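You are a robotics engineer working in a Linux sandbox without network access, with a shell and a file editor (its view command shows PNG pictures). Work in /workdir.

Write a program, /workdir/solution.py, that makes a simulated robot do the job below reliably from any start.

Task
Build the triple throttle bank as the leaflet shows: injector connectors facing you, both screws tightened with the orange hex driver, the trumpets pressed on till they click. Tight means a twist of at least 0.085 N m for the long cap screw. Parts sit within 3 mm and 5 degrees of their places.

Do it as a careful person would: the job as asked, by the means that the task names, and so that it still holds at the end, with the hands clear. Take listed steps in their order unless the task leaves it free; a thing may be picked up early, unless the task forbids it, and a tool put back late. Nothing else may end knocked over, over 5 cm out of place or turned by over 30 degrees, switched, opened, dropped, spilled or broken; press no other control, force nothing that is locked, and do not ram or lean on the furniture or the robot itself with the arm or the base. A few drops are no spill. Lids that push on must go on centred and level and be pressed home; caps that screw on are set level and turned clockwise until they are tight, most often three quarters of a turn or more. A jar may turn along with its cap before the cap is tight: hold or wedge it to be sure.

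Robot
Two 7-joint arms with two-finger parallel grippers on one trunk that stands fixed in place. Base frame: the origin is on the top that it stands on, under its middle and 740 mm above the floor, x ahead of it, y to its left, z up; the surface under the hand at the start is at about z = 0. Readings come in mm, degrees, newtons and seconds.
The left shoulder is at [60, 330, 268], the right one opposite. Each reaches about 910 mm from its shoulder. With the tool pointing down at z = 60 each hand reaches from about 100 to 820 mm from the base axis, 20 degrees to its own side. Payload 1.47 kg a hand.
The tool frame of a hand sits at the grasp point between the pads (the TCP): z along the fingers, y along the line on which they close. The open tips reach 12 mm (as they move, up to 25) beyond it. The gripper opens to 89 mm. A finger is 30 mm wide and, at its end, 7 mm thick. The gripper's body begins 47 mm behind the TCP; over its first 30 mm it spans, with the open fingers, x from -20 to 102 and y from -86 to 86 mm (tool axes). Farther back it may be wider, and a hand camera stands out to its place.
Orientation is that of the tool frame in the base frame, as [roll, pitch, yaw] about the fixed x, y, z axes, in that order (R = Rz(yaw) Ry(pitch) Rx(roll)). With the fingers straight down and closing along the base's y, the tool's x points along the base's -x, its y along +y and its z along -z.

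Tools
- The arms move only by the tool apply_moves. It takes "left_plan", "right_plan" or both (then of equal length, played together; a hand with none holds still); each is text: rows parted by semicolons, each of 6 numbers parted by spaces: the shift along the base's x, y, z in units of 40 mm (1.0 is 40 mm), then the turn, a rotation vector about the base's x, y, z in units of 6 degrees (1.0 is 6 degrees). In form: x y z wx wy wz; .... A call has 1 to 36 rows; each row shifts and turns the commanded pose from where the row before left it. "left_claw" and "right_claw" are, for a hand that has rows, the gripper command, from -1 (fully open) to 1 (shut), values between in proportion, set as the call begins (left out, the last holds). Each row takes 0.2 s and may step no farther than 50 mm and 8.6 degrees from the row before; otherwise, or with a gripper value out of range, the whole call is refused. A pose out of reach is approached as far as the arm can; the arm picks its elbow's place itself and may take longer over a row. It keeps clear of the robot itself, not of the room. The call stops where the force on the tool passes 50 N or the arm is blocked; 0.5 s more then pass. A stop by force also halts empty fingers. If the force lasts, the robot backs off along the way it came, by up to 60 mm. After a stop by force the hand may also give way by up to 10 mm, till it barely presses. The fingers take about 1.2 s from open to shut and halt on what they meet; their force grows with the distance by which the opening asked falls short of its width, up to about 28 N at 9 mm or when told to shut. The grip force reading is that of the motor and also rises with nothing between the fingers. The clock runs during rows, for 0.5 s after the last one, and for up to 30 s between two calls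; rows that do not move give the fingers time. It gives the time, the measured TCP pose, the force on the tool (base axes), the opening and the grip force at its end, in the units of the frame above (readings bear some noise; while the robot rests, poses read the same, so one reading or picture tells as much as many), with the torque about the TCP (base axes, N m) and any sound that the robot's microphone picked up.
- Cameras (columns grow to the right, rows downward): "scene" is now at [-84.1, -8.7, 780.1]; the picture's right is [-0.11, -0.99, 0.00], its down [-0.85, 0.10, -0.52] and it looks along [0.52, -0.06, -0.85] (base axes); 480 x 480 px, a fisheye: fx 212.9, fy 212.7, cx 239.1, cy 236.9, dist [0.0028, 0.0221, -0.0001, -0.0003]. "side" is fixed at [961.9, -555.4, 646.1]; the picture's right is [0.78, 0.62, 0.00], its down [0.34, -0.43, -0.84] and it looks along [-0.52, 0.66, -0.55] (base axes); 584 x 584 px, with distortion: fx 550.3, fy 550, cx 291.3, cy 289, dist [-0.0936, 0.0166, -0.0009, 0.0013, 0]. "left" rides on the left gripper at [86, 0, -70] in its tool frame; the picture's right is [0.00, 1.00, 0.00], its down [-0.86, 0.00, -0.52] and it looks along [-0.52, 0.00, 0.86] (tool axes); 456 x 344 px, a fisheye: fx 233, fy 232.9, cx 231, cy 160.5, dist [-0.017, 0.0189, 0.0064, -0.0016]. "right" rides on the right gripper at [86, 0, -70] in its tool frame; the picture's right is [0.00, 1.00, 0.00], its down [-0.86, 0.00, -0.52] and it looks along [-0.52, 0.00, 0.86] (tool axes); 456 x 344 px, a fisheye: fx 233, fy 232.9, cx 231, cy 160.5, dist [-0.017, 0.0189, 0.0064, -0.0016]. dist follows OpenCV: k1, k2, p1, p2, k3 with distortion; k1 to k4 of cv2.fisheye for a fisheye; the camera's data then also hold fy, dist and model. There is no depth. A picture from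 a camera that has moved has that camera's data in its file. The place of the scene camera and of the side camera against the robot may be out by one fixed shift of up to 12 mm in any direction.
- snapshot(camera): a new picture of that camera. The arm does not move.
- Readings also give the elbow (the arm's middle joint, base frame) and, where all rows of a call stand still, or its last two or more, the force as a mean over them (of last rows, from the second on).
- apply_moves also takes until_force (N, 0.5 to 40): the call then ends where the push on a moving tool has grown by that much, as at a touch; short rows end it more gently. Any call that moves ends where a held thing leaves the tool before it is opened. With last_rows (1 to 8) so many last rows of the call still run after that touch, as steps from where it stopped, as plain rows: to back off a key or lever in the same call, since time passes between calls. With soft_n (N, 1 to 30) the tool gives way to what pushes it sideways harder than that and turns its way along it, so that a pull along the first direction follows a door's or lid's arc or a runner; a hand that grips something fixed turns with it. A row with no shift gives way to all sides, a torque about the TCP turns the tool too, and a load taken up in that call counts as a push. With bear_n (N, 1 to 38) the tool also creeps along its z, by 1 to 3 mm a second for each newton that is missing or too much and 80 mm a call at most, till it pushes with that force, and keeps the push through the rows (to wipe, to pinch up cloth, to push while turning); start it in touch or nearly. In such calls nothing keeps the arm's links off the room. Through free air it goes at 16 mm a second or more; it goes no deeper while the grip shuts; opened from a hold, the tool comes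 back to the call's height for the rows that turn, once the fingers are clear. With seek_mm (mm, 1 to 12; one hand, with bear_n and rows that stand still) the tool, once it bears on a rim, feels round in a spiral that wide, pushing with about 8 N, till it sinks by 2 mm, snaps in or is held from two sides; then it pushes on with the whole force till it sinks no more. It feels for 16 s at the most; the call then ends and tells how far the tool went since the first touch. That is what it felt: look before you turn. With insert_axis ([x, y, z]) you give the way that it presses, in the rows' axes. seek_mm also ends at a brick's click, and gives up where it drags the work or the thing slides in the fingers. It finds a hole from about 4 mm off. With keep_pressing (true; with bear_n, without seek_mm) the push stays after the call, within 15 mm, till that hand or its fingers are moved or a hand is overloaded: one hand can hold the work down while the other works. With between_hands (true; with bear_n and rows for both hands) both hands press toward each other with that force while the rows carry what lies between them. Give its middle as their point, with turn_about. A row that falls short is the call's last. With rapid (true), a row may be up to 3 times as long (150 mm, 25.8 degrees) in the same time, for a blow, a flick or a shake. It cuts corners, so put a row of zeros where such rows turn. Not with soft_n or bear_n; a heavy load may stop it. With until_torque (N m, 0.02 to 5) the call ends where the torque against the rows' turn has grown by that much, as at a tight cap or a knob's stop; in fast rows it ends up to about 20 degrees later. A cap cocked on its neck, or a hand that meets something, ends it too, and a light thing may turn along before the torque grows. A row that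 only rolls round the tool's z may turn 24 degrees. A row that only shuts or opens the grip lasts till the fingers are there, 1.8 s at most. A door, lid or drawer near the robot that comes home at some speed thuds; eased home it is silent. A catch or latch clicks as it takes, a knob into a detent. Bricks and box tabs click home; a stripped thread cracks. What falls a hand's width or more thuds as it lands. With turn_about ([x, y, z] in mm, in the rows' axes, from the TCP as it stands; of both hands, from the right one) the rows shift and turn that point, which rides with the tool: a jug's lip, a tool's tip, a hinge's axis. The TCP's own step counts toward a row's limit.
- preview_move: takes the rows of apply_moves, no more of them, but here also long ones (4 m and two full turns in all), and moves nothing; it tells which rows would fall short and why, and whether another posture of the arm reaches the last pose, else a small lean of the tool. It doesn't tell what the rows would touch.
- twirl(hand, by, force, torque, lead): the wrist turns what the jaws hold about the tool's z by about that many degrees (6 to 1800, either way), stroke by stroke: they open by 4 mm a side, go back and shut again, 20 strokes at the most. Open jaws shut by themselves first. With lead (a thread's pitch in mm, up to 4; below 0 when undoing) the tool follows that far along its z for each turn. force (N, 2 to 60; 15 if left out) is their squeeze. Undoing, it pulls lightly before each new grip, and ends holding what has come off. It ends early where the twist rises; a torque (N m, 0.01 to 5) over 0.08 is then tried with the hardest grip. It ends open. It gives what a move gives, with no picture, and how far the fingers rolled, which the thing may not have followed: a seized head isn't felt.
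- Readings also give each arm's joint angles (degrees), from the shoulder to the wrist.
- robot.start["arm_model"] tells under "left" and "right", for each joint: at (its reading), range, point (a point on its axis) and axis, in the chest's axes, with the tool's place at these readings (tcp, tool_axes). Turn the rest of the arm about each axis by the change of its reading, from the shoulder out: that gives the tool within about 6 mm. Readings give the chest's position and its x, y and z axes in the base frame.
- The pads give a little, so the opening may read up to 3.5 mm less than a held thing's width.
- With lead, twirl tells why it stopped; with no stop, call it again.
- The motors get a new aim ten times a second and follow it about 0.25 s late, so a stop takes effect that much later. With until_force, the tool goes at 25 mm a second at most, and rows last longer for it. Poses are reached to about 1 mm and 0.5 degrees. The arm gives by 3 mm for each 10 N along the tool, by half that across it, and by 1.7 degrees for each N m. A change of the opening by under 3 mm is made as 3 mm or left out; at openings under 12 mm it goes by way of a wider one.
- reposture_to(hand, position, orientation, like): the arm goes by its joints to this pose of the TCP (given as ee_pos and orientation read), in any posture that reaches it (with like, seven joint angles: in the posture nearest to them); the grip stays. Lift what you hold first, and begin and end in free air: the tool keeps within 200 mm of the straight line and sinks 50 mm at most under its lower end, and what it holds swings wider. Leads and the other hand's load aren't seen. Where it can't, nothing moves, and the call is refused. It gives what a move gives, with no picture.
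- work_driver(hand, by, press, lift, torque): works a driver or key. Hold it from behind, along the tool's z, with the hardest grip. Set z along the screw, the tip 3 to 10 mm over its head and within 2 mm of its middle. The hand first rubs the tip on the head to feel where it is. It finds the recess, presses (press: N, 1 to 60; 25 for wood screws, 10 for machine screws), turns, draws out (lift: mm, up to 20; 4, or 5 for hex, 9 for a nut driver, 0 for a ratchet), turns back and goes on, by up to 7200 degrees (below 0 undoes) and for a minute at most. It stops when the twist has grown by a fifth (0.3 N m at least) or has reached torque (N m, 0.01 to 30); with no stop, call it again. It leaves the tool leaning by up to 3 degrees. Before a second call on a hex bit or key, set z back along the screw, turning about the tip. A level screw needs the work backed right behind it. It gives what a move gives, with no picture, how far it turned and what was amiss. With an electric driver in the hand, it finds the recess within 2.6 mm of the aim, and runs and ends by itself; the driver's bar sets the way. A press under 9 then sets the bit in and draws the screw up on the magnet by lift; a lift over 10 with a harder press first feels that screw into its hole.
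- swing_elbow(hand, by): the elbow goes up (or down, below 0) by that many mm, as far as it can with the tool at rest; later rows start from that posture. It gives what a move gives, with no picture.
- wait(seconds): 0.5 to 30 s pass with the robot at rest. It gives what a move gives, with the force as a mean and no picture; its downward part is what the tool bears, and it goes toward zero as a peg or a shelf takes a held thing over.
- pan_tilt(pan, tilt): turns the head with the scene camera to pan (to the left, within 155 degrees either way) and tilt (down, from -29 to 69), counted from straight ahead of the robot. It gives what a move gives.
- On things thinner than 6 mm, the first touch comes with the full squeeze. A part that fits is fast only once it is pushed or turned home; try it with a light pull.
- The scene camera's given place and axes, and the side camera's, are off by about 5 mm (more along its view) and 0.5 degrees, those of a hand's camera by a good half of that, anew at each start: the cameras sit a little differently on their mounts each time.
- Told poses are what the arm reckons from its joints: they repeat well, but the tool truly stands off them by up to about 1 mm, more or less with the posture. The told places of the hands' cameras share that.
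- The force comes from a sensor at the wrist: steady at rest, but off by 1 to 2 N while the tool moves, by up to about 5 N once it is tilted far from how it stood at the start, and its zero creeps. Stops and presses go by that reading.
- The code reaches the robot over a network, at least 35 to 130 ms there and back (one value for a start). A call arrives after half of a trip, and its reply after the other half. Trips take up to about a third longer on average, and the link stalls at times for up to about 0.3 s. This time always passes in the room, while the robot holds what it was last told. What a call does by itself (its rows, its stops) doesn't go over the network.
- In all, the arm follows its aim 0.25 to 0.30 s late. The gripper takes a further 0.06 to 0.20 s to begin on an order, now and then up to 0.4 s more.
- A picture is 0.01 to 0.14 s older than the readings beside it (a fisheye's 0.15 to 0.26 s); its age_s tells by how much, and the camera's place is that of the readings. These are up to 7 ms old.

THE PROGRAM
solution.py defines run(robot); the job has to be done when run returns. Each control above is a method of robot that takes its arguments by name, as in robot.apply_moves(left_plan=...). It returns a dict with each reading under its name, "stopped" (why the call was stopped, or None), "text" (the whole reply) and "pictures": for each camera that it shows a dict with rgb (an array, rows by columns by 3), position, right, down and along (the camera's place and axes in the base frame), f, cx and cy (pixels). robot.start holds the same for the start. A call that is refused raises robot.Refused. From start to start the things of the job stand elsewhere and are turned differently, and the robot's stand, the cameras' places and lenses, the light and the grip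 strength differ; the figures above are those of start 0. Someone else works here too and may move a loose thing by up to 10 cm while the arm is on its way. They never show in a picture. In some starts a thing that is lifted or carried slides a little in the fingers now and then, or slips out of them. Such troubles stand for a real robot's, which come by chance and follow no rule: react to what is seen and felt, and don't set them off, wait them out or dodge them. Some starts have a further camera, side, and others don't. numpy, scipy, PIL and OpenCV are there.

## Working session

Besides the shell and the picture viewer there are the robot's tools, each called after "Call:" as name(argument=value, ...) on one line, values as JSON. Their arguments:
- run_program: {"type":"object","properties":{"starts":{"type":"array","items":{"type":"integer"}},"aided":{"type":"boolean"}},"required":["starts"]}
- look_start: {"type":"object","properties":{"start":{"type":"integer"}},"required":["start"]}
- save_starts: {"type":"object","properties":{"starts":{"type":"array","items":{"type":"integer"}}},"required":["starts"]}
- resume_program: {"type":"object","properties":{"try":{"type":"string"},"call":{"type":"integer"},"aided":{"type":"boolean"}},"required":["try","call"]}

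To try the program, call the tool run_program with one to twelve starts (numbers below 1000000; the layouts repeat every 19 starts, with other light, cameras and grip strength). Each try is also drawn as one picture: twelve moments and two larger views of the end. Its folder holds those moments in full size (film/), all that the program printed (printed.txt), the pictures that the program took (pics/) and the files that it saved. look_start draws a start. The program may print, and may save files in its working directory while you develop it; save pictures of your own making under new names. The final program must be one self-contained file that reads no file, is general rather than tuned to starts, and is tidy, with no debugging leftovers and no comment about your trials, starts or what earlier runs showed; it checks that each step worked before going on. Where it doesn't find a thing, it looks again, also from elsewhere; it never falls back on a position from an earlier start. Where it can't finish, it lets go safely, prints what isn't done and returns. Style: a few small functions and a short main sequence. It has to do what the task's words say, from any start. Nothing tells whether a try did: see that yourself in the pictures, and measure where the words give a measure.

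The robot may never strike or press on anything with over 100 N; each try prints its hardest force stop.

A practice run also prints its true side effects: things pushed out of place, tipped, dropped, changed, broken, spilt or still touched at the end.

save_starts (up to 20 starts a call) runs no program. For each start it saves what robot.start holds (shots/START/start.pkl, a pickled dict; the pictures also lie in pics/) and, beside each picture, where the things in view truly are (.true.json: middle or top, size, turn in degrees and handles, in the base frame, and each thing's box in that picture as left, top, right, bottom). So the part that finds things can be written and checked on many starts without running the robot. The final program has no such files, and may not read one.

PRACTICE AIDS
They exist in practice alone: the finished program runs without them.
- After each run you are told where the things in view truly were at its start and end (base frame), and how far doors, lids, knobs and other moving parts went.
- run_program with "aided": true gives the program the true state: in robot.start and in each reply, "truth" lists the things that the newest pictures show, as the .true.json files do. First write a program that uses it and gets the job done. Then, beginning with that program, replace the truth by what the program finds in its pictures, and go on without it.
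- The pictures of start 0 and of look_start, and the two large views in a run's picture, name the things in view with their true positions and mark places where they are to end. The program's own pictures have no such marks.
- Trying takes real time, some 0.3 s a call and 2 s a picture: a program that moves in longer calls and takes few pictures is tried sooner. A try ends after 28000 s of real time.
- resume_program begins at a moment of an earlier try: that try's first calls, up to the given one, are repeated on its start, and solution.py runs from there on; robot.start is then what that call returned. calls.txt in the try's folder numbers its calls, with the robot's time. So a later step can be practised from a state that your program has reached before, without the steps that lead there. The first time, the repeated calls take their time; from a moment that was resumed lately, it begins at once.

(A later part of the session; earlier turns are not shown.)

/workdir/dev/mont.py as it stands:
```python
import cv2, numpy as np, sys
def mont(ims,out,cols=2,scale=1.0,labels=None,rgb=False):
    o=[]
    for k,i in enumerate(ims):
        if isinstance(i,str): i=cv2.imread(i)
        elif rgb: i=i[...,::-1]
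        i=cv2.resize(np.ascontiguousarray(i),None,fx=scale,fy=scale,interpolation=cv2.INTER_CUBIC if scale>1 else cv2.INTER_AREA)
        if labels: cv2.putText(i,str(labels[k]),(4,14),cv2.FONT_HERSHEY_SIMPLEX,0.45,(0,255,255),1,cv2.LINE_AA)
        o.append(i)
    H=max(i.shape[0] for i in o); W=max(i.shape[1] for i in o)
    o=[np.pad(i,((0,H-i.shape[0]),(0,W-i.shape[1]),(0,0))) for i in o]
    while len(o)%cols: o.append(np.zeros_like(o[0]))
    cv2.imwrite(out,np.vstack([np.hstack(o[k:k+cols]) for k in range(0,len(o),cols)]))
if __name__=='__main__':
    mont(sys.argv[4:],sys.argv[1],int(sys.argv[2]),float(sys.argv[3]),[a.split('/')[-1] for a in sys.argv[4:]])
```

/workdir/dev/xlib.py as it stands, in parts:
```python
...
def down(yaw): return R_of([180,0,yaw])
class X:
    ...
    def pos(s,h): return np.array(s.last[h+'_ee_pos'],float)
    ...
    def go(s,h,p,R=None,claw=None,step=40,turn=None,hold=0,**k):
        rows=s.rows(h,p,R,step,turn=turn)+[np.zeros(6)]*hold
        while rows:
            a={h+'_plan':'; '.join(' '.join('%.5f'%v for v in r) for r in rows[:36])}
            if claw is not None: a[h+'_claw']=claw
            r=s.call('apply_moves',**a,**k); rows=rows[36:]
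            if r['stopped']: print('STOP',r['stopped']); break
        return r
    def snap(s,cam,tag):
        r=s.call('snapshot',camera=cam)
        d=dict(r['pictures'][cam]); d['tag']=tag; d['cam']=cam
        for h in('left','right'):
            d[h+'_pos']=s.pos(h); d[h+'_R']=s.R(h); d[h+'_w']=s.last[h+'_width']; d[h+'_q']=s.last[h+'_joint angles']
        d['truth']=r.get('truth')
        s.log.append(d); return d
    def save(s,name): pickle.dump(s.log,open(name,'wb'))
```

View /workdir/my/a.png

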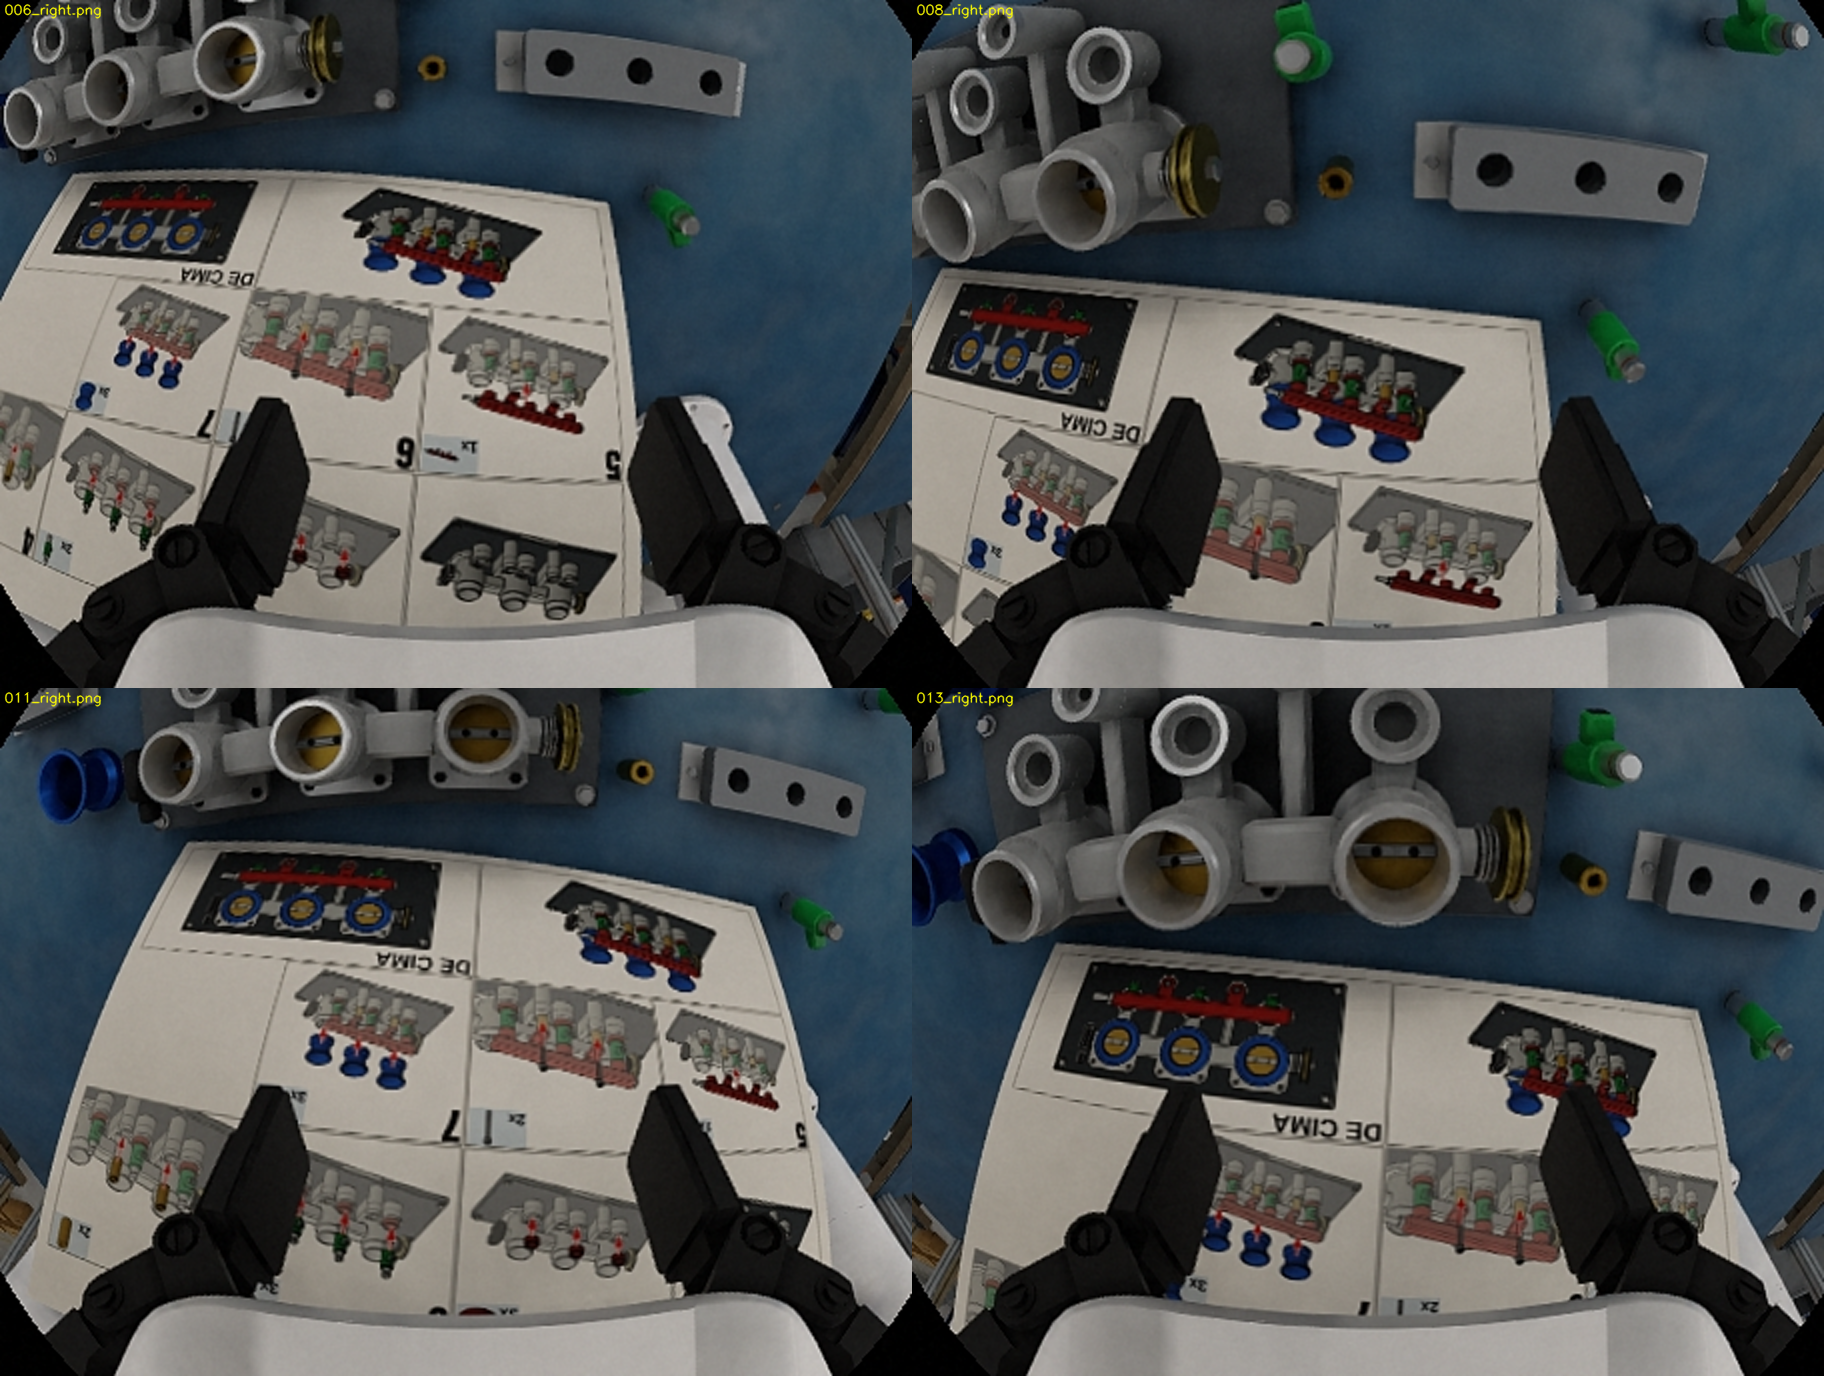

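View /workdir/my/b.png

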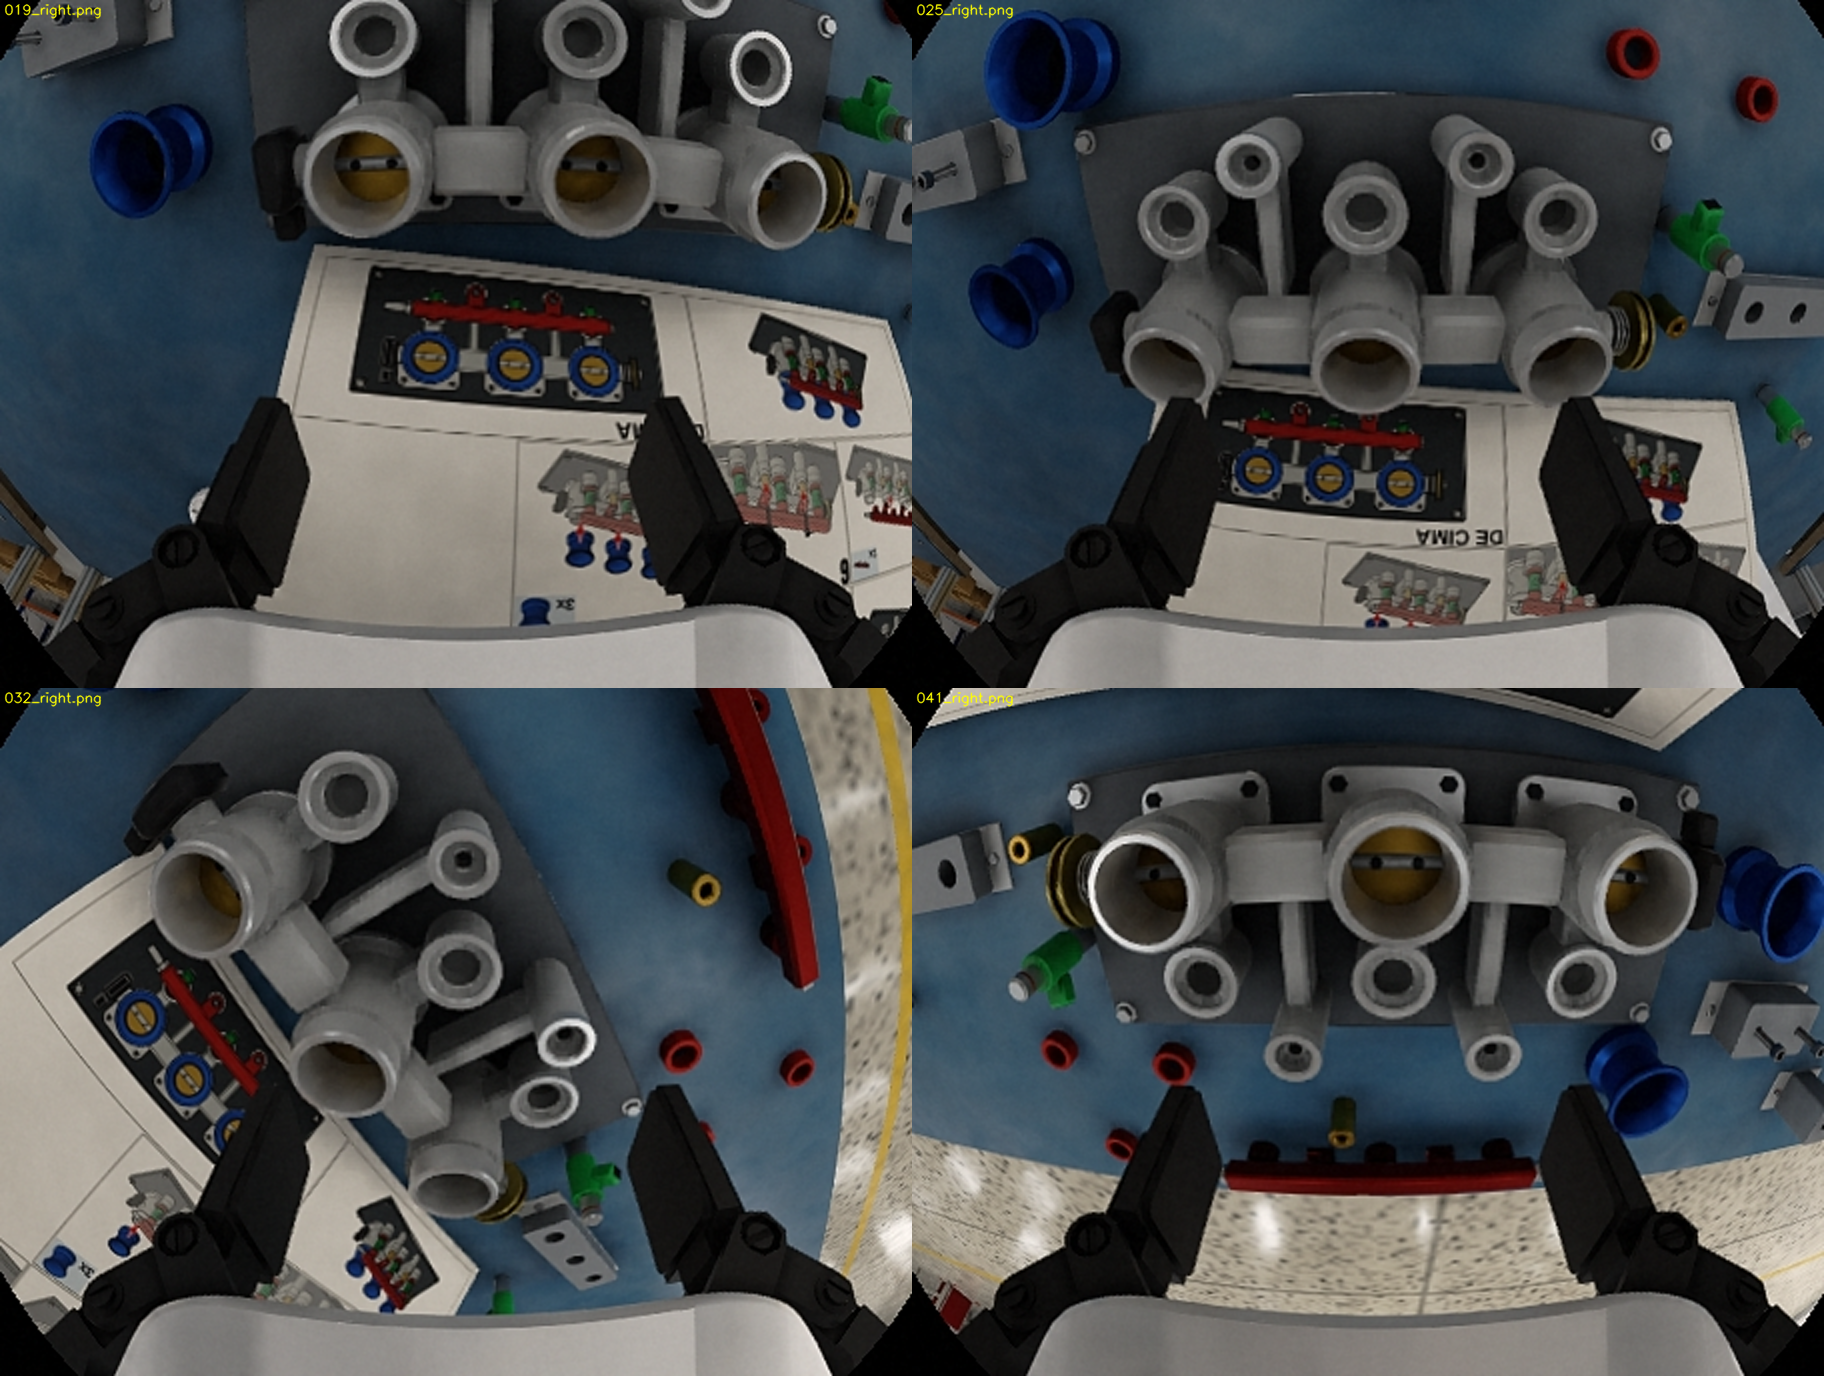

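```bash
cd /workdir; cat > solution.py <<'E'
import sys; sys.path.insert(0,'/workdir/dev')
from xlib import *
def Rz(a): return Rot.from_euler('z',a,degrees=True).as_matrix()
def Ry(a): return Rot.from_euler('y',a,degrees=True).as_matrix()
def view(x,h,target,yaw,dist,tilt,tag,ang=5):
    # camera looks at target from dist; tilt leans the tool so that the camera looks flatter
    R=down(yaw)@Ry(-tilt)
    a=np.radians(31-ang)
    tcp=np.array(target)-R@(np.array([86,0,-70])+dist*np.array([-np.sin(a),0,np.cos(a)]))
    r=x.go(h,tcp,R); 
    print(tag,tcp.round(),x.pos(h),x.last[h+'_joint angles'])
    x.snap(h,tag)
def run(robot):
    x=X(robot); h='right'
    x.go('left',[400,480,380])
    x.go(h,[450,70,250],down(180))
    for yaw in (180,135,90,45,0,-45,-90):
        view(x,h,[450,75,60],yaw,190,0,f'body_{yaw}',ang=10)
    for yaw in (-45,0):
        view(x,h,[450,75,60],yaw,190,0,f'body_{yaw}',ang=25)
    for y in (0,75,150):
        view(x,h,[470,y,60],0,140,0,f'bodyn_{y}',ang=15)
    for y in (150,75,0):
        view(x,h,[470,y,50],0,200,30,f'bodyt_{y}',ang=15)
    x.go(h,[500,-298,200],down(0))
    for yaw in (-55,35,125):
        x.go(h,[500,-298,200],down(yaw))
        view(x,h,[486,-298,34],yaw,130,35,f'inj_{yaw}',ang=25)
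        x.go(h,x.pos(h)+[0,0,80])
    x.go(h,[520,-141,200],down(90))
    view(x,h,[520,-141,6],90,110,0,'seal0',ang=15)
    x.go(h,[560,-141,200],down(0))
    view(x,h,[607,-121,6],0,110,35,'seal1',ang=25)
    x.go(h,[560,48,200],down(0))
    view(x,h,[617,83,16],0,180,0,'rail0',ang=25)
    view(x,h,[617,83,16],0,170,35,'rail1',ang=25)
    view(x,h,[560,48,15],0,130,0,'spacer',ang=15)
    x.go(h,[500,-200,250],down(0))
    h='left'
    x.go(h,[450,200,300],down(180))
    for yaw in (180,240,300,0,60):
        view(x,h,[450,75,60],yaw,190,0,f'bodyL_{yaw}',ang=10)
    x.go(h,[450,250,260],down(0))
    x.go(h,[450,280,260],down(-90))
    view(x,h,[490,325,40],-90,170,0,'screw0',ang=25)
    x.go(h,[420,325,260],down(180))
    view(x,h,[490,325,40],180,150,0,'screw1',ang=5)
    x.go(h,[420,425,260],down(180))
    view(x,h,[570,425,80],180,200,35,'driver',ang=5)
    x.go(h,[420,534,220],down(180))
    view(x,h,[471,534,23],180,150,35,'trumpet',ang=25)
    x.go(h,[420,534,220],down(180))
    view(x,h,[471,534,23],180,150,0,'trumpet1',ang=25)
    x.go(h,[420,425,300],down(180))
    view(x,h,[570,425,150],180,130,0,'driver1',ang=20)
    x.save('log.pkl')
E
```

```text
(no output)
```

Call:
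run_program(starts=[0])

```text
start 0: the program ran to its end; ended at 114 s after 89 calls; force stops 0; side effects: none; picture: runs/003_start0/film.png
truly, at the start (base frame, mm): seat seal middle [520.0, -141.0, 6.0], turned 170.0 degrees; rail injector middle [486.0, -298.0, 34.0], turned 125.0 degrees; seat seal middle [526.0, -53.0, 6.0], turned -125.0 degrees; rail injector middle [448.0, -90.0, 34.0], turned 101.0 degrees; seat seal middle [607.0, -121.0, 6.0], turned 161.0 degrees; rail injector middle [300.0, -252.0, 34.0], turned -69.0 degrees; rail spacer middle [560.0, 48.0, 15.0], turned -28.0 degrees; rail spacer middle [385.0, -102.0, 15.0], turned -65.0 degrees; fuel rail middle [617.0, 83.0, 16.0], turned 91.0 degrees; long cap screw middle [490.0, 303.0, 30.0], turned 90.0 degrees; long cap screw middle [490.0, 347.0, 30.0], turned 90.0 degrees; intake trumpet middle [409.0, 280.0, 23.0], turned 95.0 degrees; intake trumpet middle [471.0, 534.0, 23.0], turned 142.0 degrees; intake trumpet middle [527.0, 221.0, 23.0], turned -44.0 degrees; triple bank leaflet middle [227.0, 3.0, 133.0], turned 83.0 degrees; large hex driver middle [570.0, 425.0, 80.0], turned 90.0 degrees
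truly, at the end (base frame, mm): seat seal middle [520.0, -141.0, 6.0], turned 170.0 degrees; rail injector middle [486.0, -298.0, 34.0], turned 125.0 degrees; seat seal middle [526.0, -53.0, 6.0], turned -125.0 degrees; rail injector middle [448.0, -90.0, 34.0], turned 101.0 degrees; seat seal middle [607.0, -121.0, 6.0], turned 161.0 degrees; rail injector middle [300.0, -252.0, 34.0], turned -69.0 degrees; rail spacer middle [560.0, 48.0, 15.0], turned -28.0 degrees; rail spacer middle [385.0, -102.0, 15.0], turned -65.0 degrees; fuel rail middle [617.0, 83.0, 16.0], turned 91.0 degrees; long cap screw middle [490.0, 303.0, 30.0], turned 90.0 degrees; long cap screw middle [490.0, 347.0, 30.0], turned 90.0 degrees; intake trumpet middle [409.0, 280.0, 23.0], turned 95.0 degrees; intake trumpet middle [471.0, 534.0, 23.0], turned 142.0 degrees; intake trumpet middle [527.0, 221.0, 23.0], turned -44.0 degrees; large hex driver middle [570.0, 425.0, 80.0], turned 90.0 degrees; triple bank leaflet middle [228.0, 4.0, 133.0], turned 84.0 degrees
5 [403. 122. 179.] [402.8 121.  178.8] [70.6, 22.0, -20.9, 98.1, 8.8, 61.5, 91.5]
body_0 [384.  75. 179.] [383.7  75.  178.9] [65.7, 12.5, -15.4, 110.3, 3.9, 57.9, 48.8]
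bodyn_0 [423.   0. 125.] [4.230e+02 3.000e-01 1.249e+02] [59.3, 11.9, -17.8, 121.0, 5.2, 47.7, 38.4]
bodyn_75 [423.  75. 125.] [423.   74.2 123.8] [64.2, 21.4, -17.7, 108.0, 7.7, 51.8, 42.9]
bodyn_150 [423. 150. 125.] [421.8 150.5 124.8] [64.9, 31.7, -14.7, 91.9, 9.1, 57.4, 47.3]
bodyt_150 [504. 150. 171.] [483.4 150.5 159.4] [43.5, 67.6, -6.0, 22.5, 21.1, 106.7, 43.4]
bodyt_75 [504.  75. 171.] [504.5  74.7 172.3] [35.9, 60.0, -3.5, 35.0, 20.4, 109.7, 36.4]
bodyt_0 [504.   0. 171.] [ 5.037e+02 -5.000e-01  1.702e+02] [33.5, 42.9, -6.1, 64.8, 18.2, 99.3, 26.9]
inj_-55 [ 471. -277.  124.] [ 471.1 -277.3  123.3] [15.2, 16.1, -23.0, 117.6, 32.0, 76.3, 30.6]
inj_35 [ 465. -313.  124.] [ 465.1 -313.1  124.3] [22.1, 20.7, -12.9, 109.1, -10.4, 82.4, -21.6]
inj_125 [ 501. -319.  124.] [ 500.9 -317.7  124.1] [16.8, -0.6, -4.4, 141.8, -57.6, 39.4, -66.1]
seal0 [ 520. -197.   42.] [ 519.8 -196.3   41. ] [21.3, 19.4, -5.1, 126.4, 3.0, 34.5, -76.0]
seal1 [ 569. -121.   81.] [ 568.4 -121.4   81.1] [22.9, 57.3, -10.3, 55.3, 17.2, 102.3, 13.0]
rail0 [550.  83. 125.] [550.2  84.2 125.8] [48.1, 39.9, -11.1, 77.8, 7.7, 63.2, 36.0]
rail1 [618.  83. 136.] [578.7  83.  129.5] [36.5, 69.8, -6.8, 22.5, 14.9, 99.9, 34.4]
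spacer [510.  48.  70.] [509.5  48.2  71.2] [57.4, 34.8, -20.5, 97.8, 15.0, 50.3, 30.7]
bodyL_180 [468.  75. 167.] [468.6  75.6 168.1] [89.7, 11.9, -60.3, 119.7, 12.5, 55.2, -157.3]
bodyL_240 [459.  91. 167.] [459.1  89.6 166.9] [102.1, 10.7, -73.4, 123.5, 12.7, 54.0, -98.7]
bodyL_300 [441.  91. 167.] [440.5  90.3 167.8] [118.8, 18.3, -90.7, 126.3, 22.4, 55.9, -44.5]
bodyL_0 [432.  75. 167.] [432.   74.7 166.9] [118.0, 34.1, -92.6, 124.1, 39.0, 64.0, 5.2]
bodyL_60 [441.  59. 167.] [440.6  59.6 167.3] [113.7, 47.9, -93.4, 119.4, 50.5, 73.1, 58.7]
screw0 [490. 393. 139.] [490.  392.2 139. ] [129.0, -0.6, -137.1, 132.1, -0.7, 47.6, -97.7]
screw1 [510. 325. 105.] [509.8 324.3 104.8] [104.7, -34.7, -99.4, 127.9, -43.1, 55.0, -148.2]
driver [506. 425. 169.] [506.2 424.6 168.6] [59.1, -43.7, -79.3, 147.7, -80.3, 26.8, -139.2]
trumpet [483. 534. 128.] [483.5 533.9 128.3] [54.9, -59.6, -91.9, 143.3, -87.5, 31.9, -155.4]
trumpet1 [541. 534. 102.] [542.7 534.4 102.3] [94.2, -52.8, -102.7, 109.8, -56.5, 68.4, -166.9]
driver1 [631. 425. 208.] [631.1 425.2 207.6] [119.8, -46.1, -106.1, 87.9, -44.4, 80.6, -163.0]
```

```bash
cd /workdir; cat > dev/show.py <<'E'
import pickle,sys
sys.path.insert(0,'/workdir/dev')
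from mont import mont
L=pickle.load(open(sys.argv[1],'rb'))
cols=int(sys.argv[3]); sc=float(sys.argv[4])
tags=sys.argv[5:]
S=[d for t in tags for d in L if d['tag']==t]
mont([d['rgb'] for d in S],sys.argv[2],cols,sc,[d['tag'] for d in S],rgb=True)
E
python3 dev/show.py runs/003_start0/log.pkl my/a.png 2 2 inj_-55 inj_35 seal0 seal1; python3 dev/show.py runs/003_start0/log.pkl my/b.png 2 2 rail0 rail1 bodyn_75 bodyt_0;  python3 dev/show.py runs/003_start0/log.pkl my/c.png 2 2 screw0 screw1 driver trumpet
```

```text
(no output)
```

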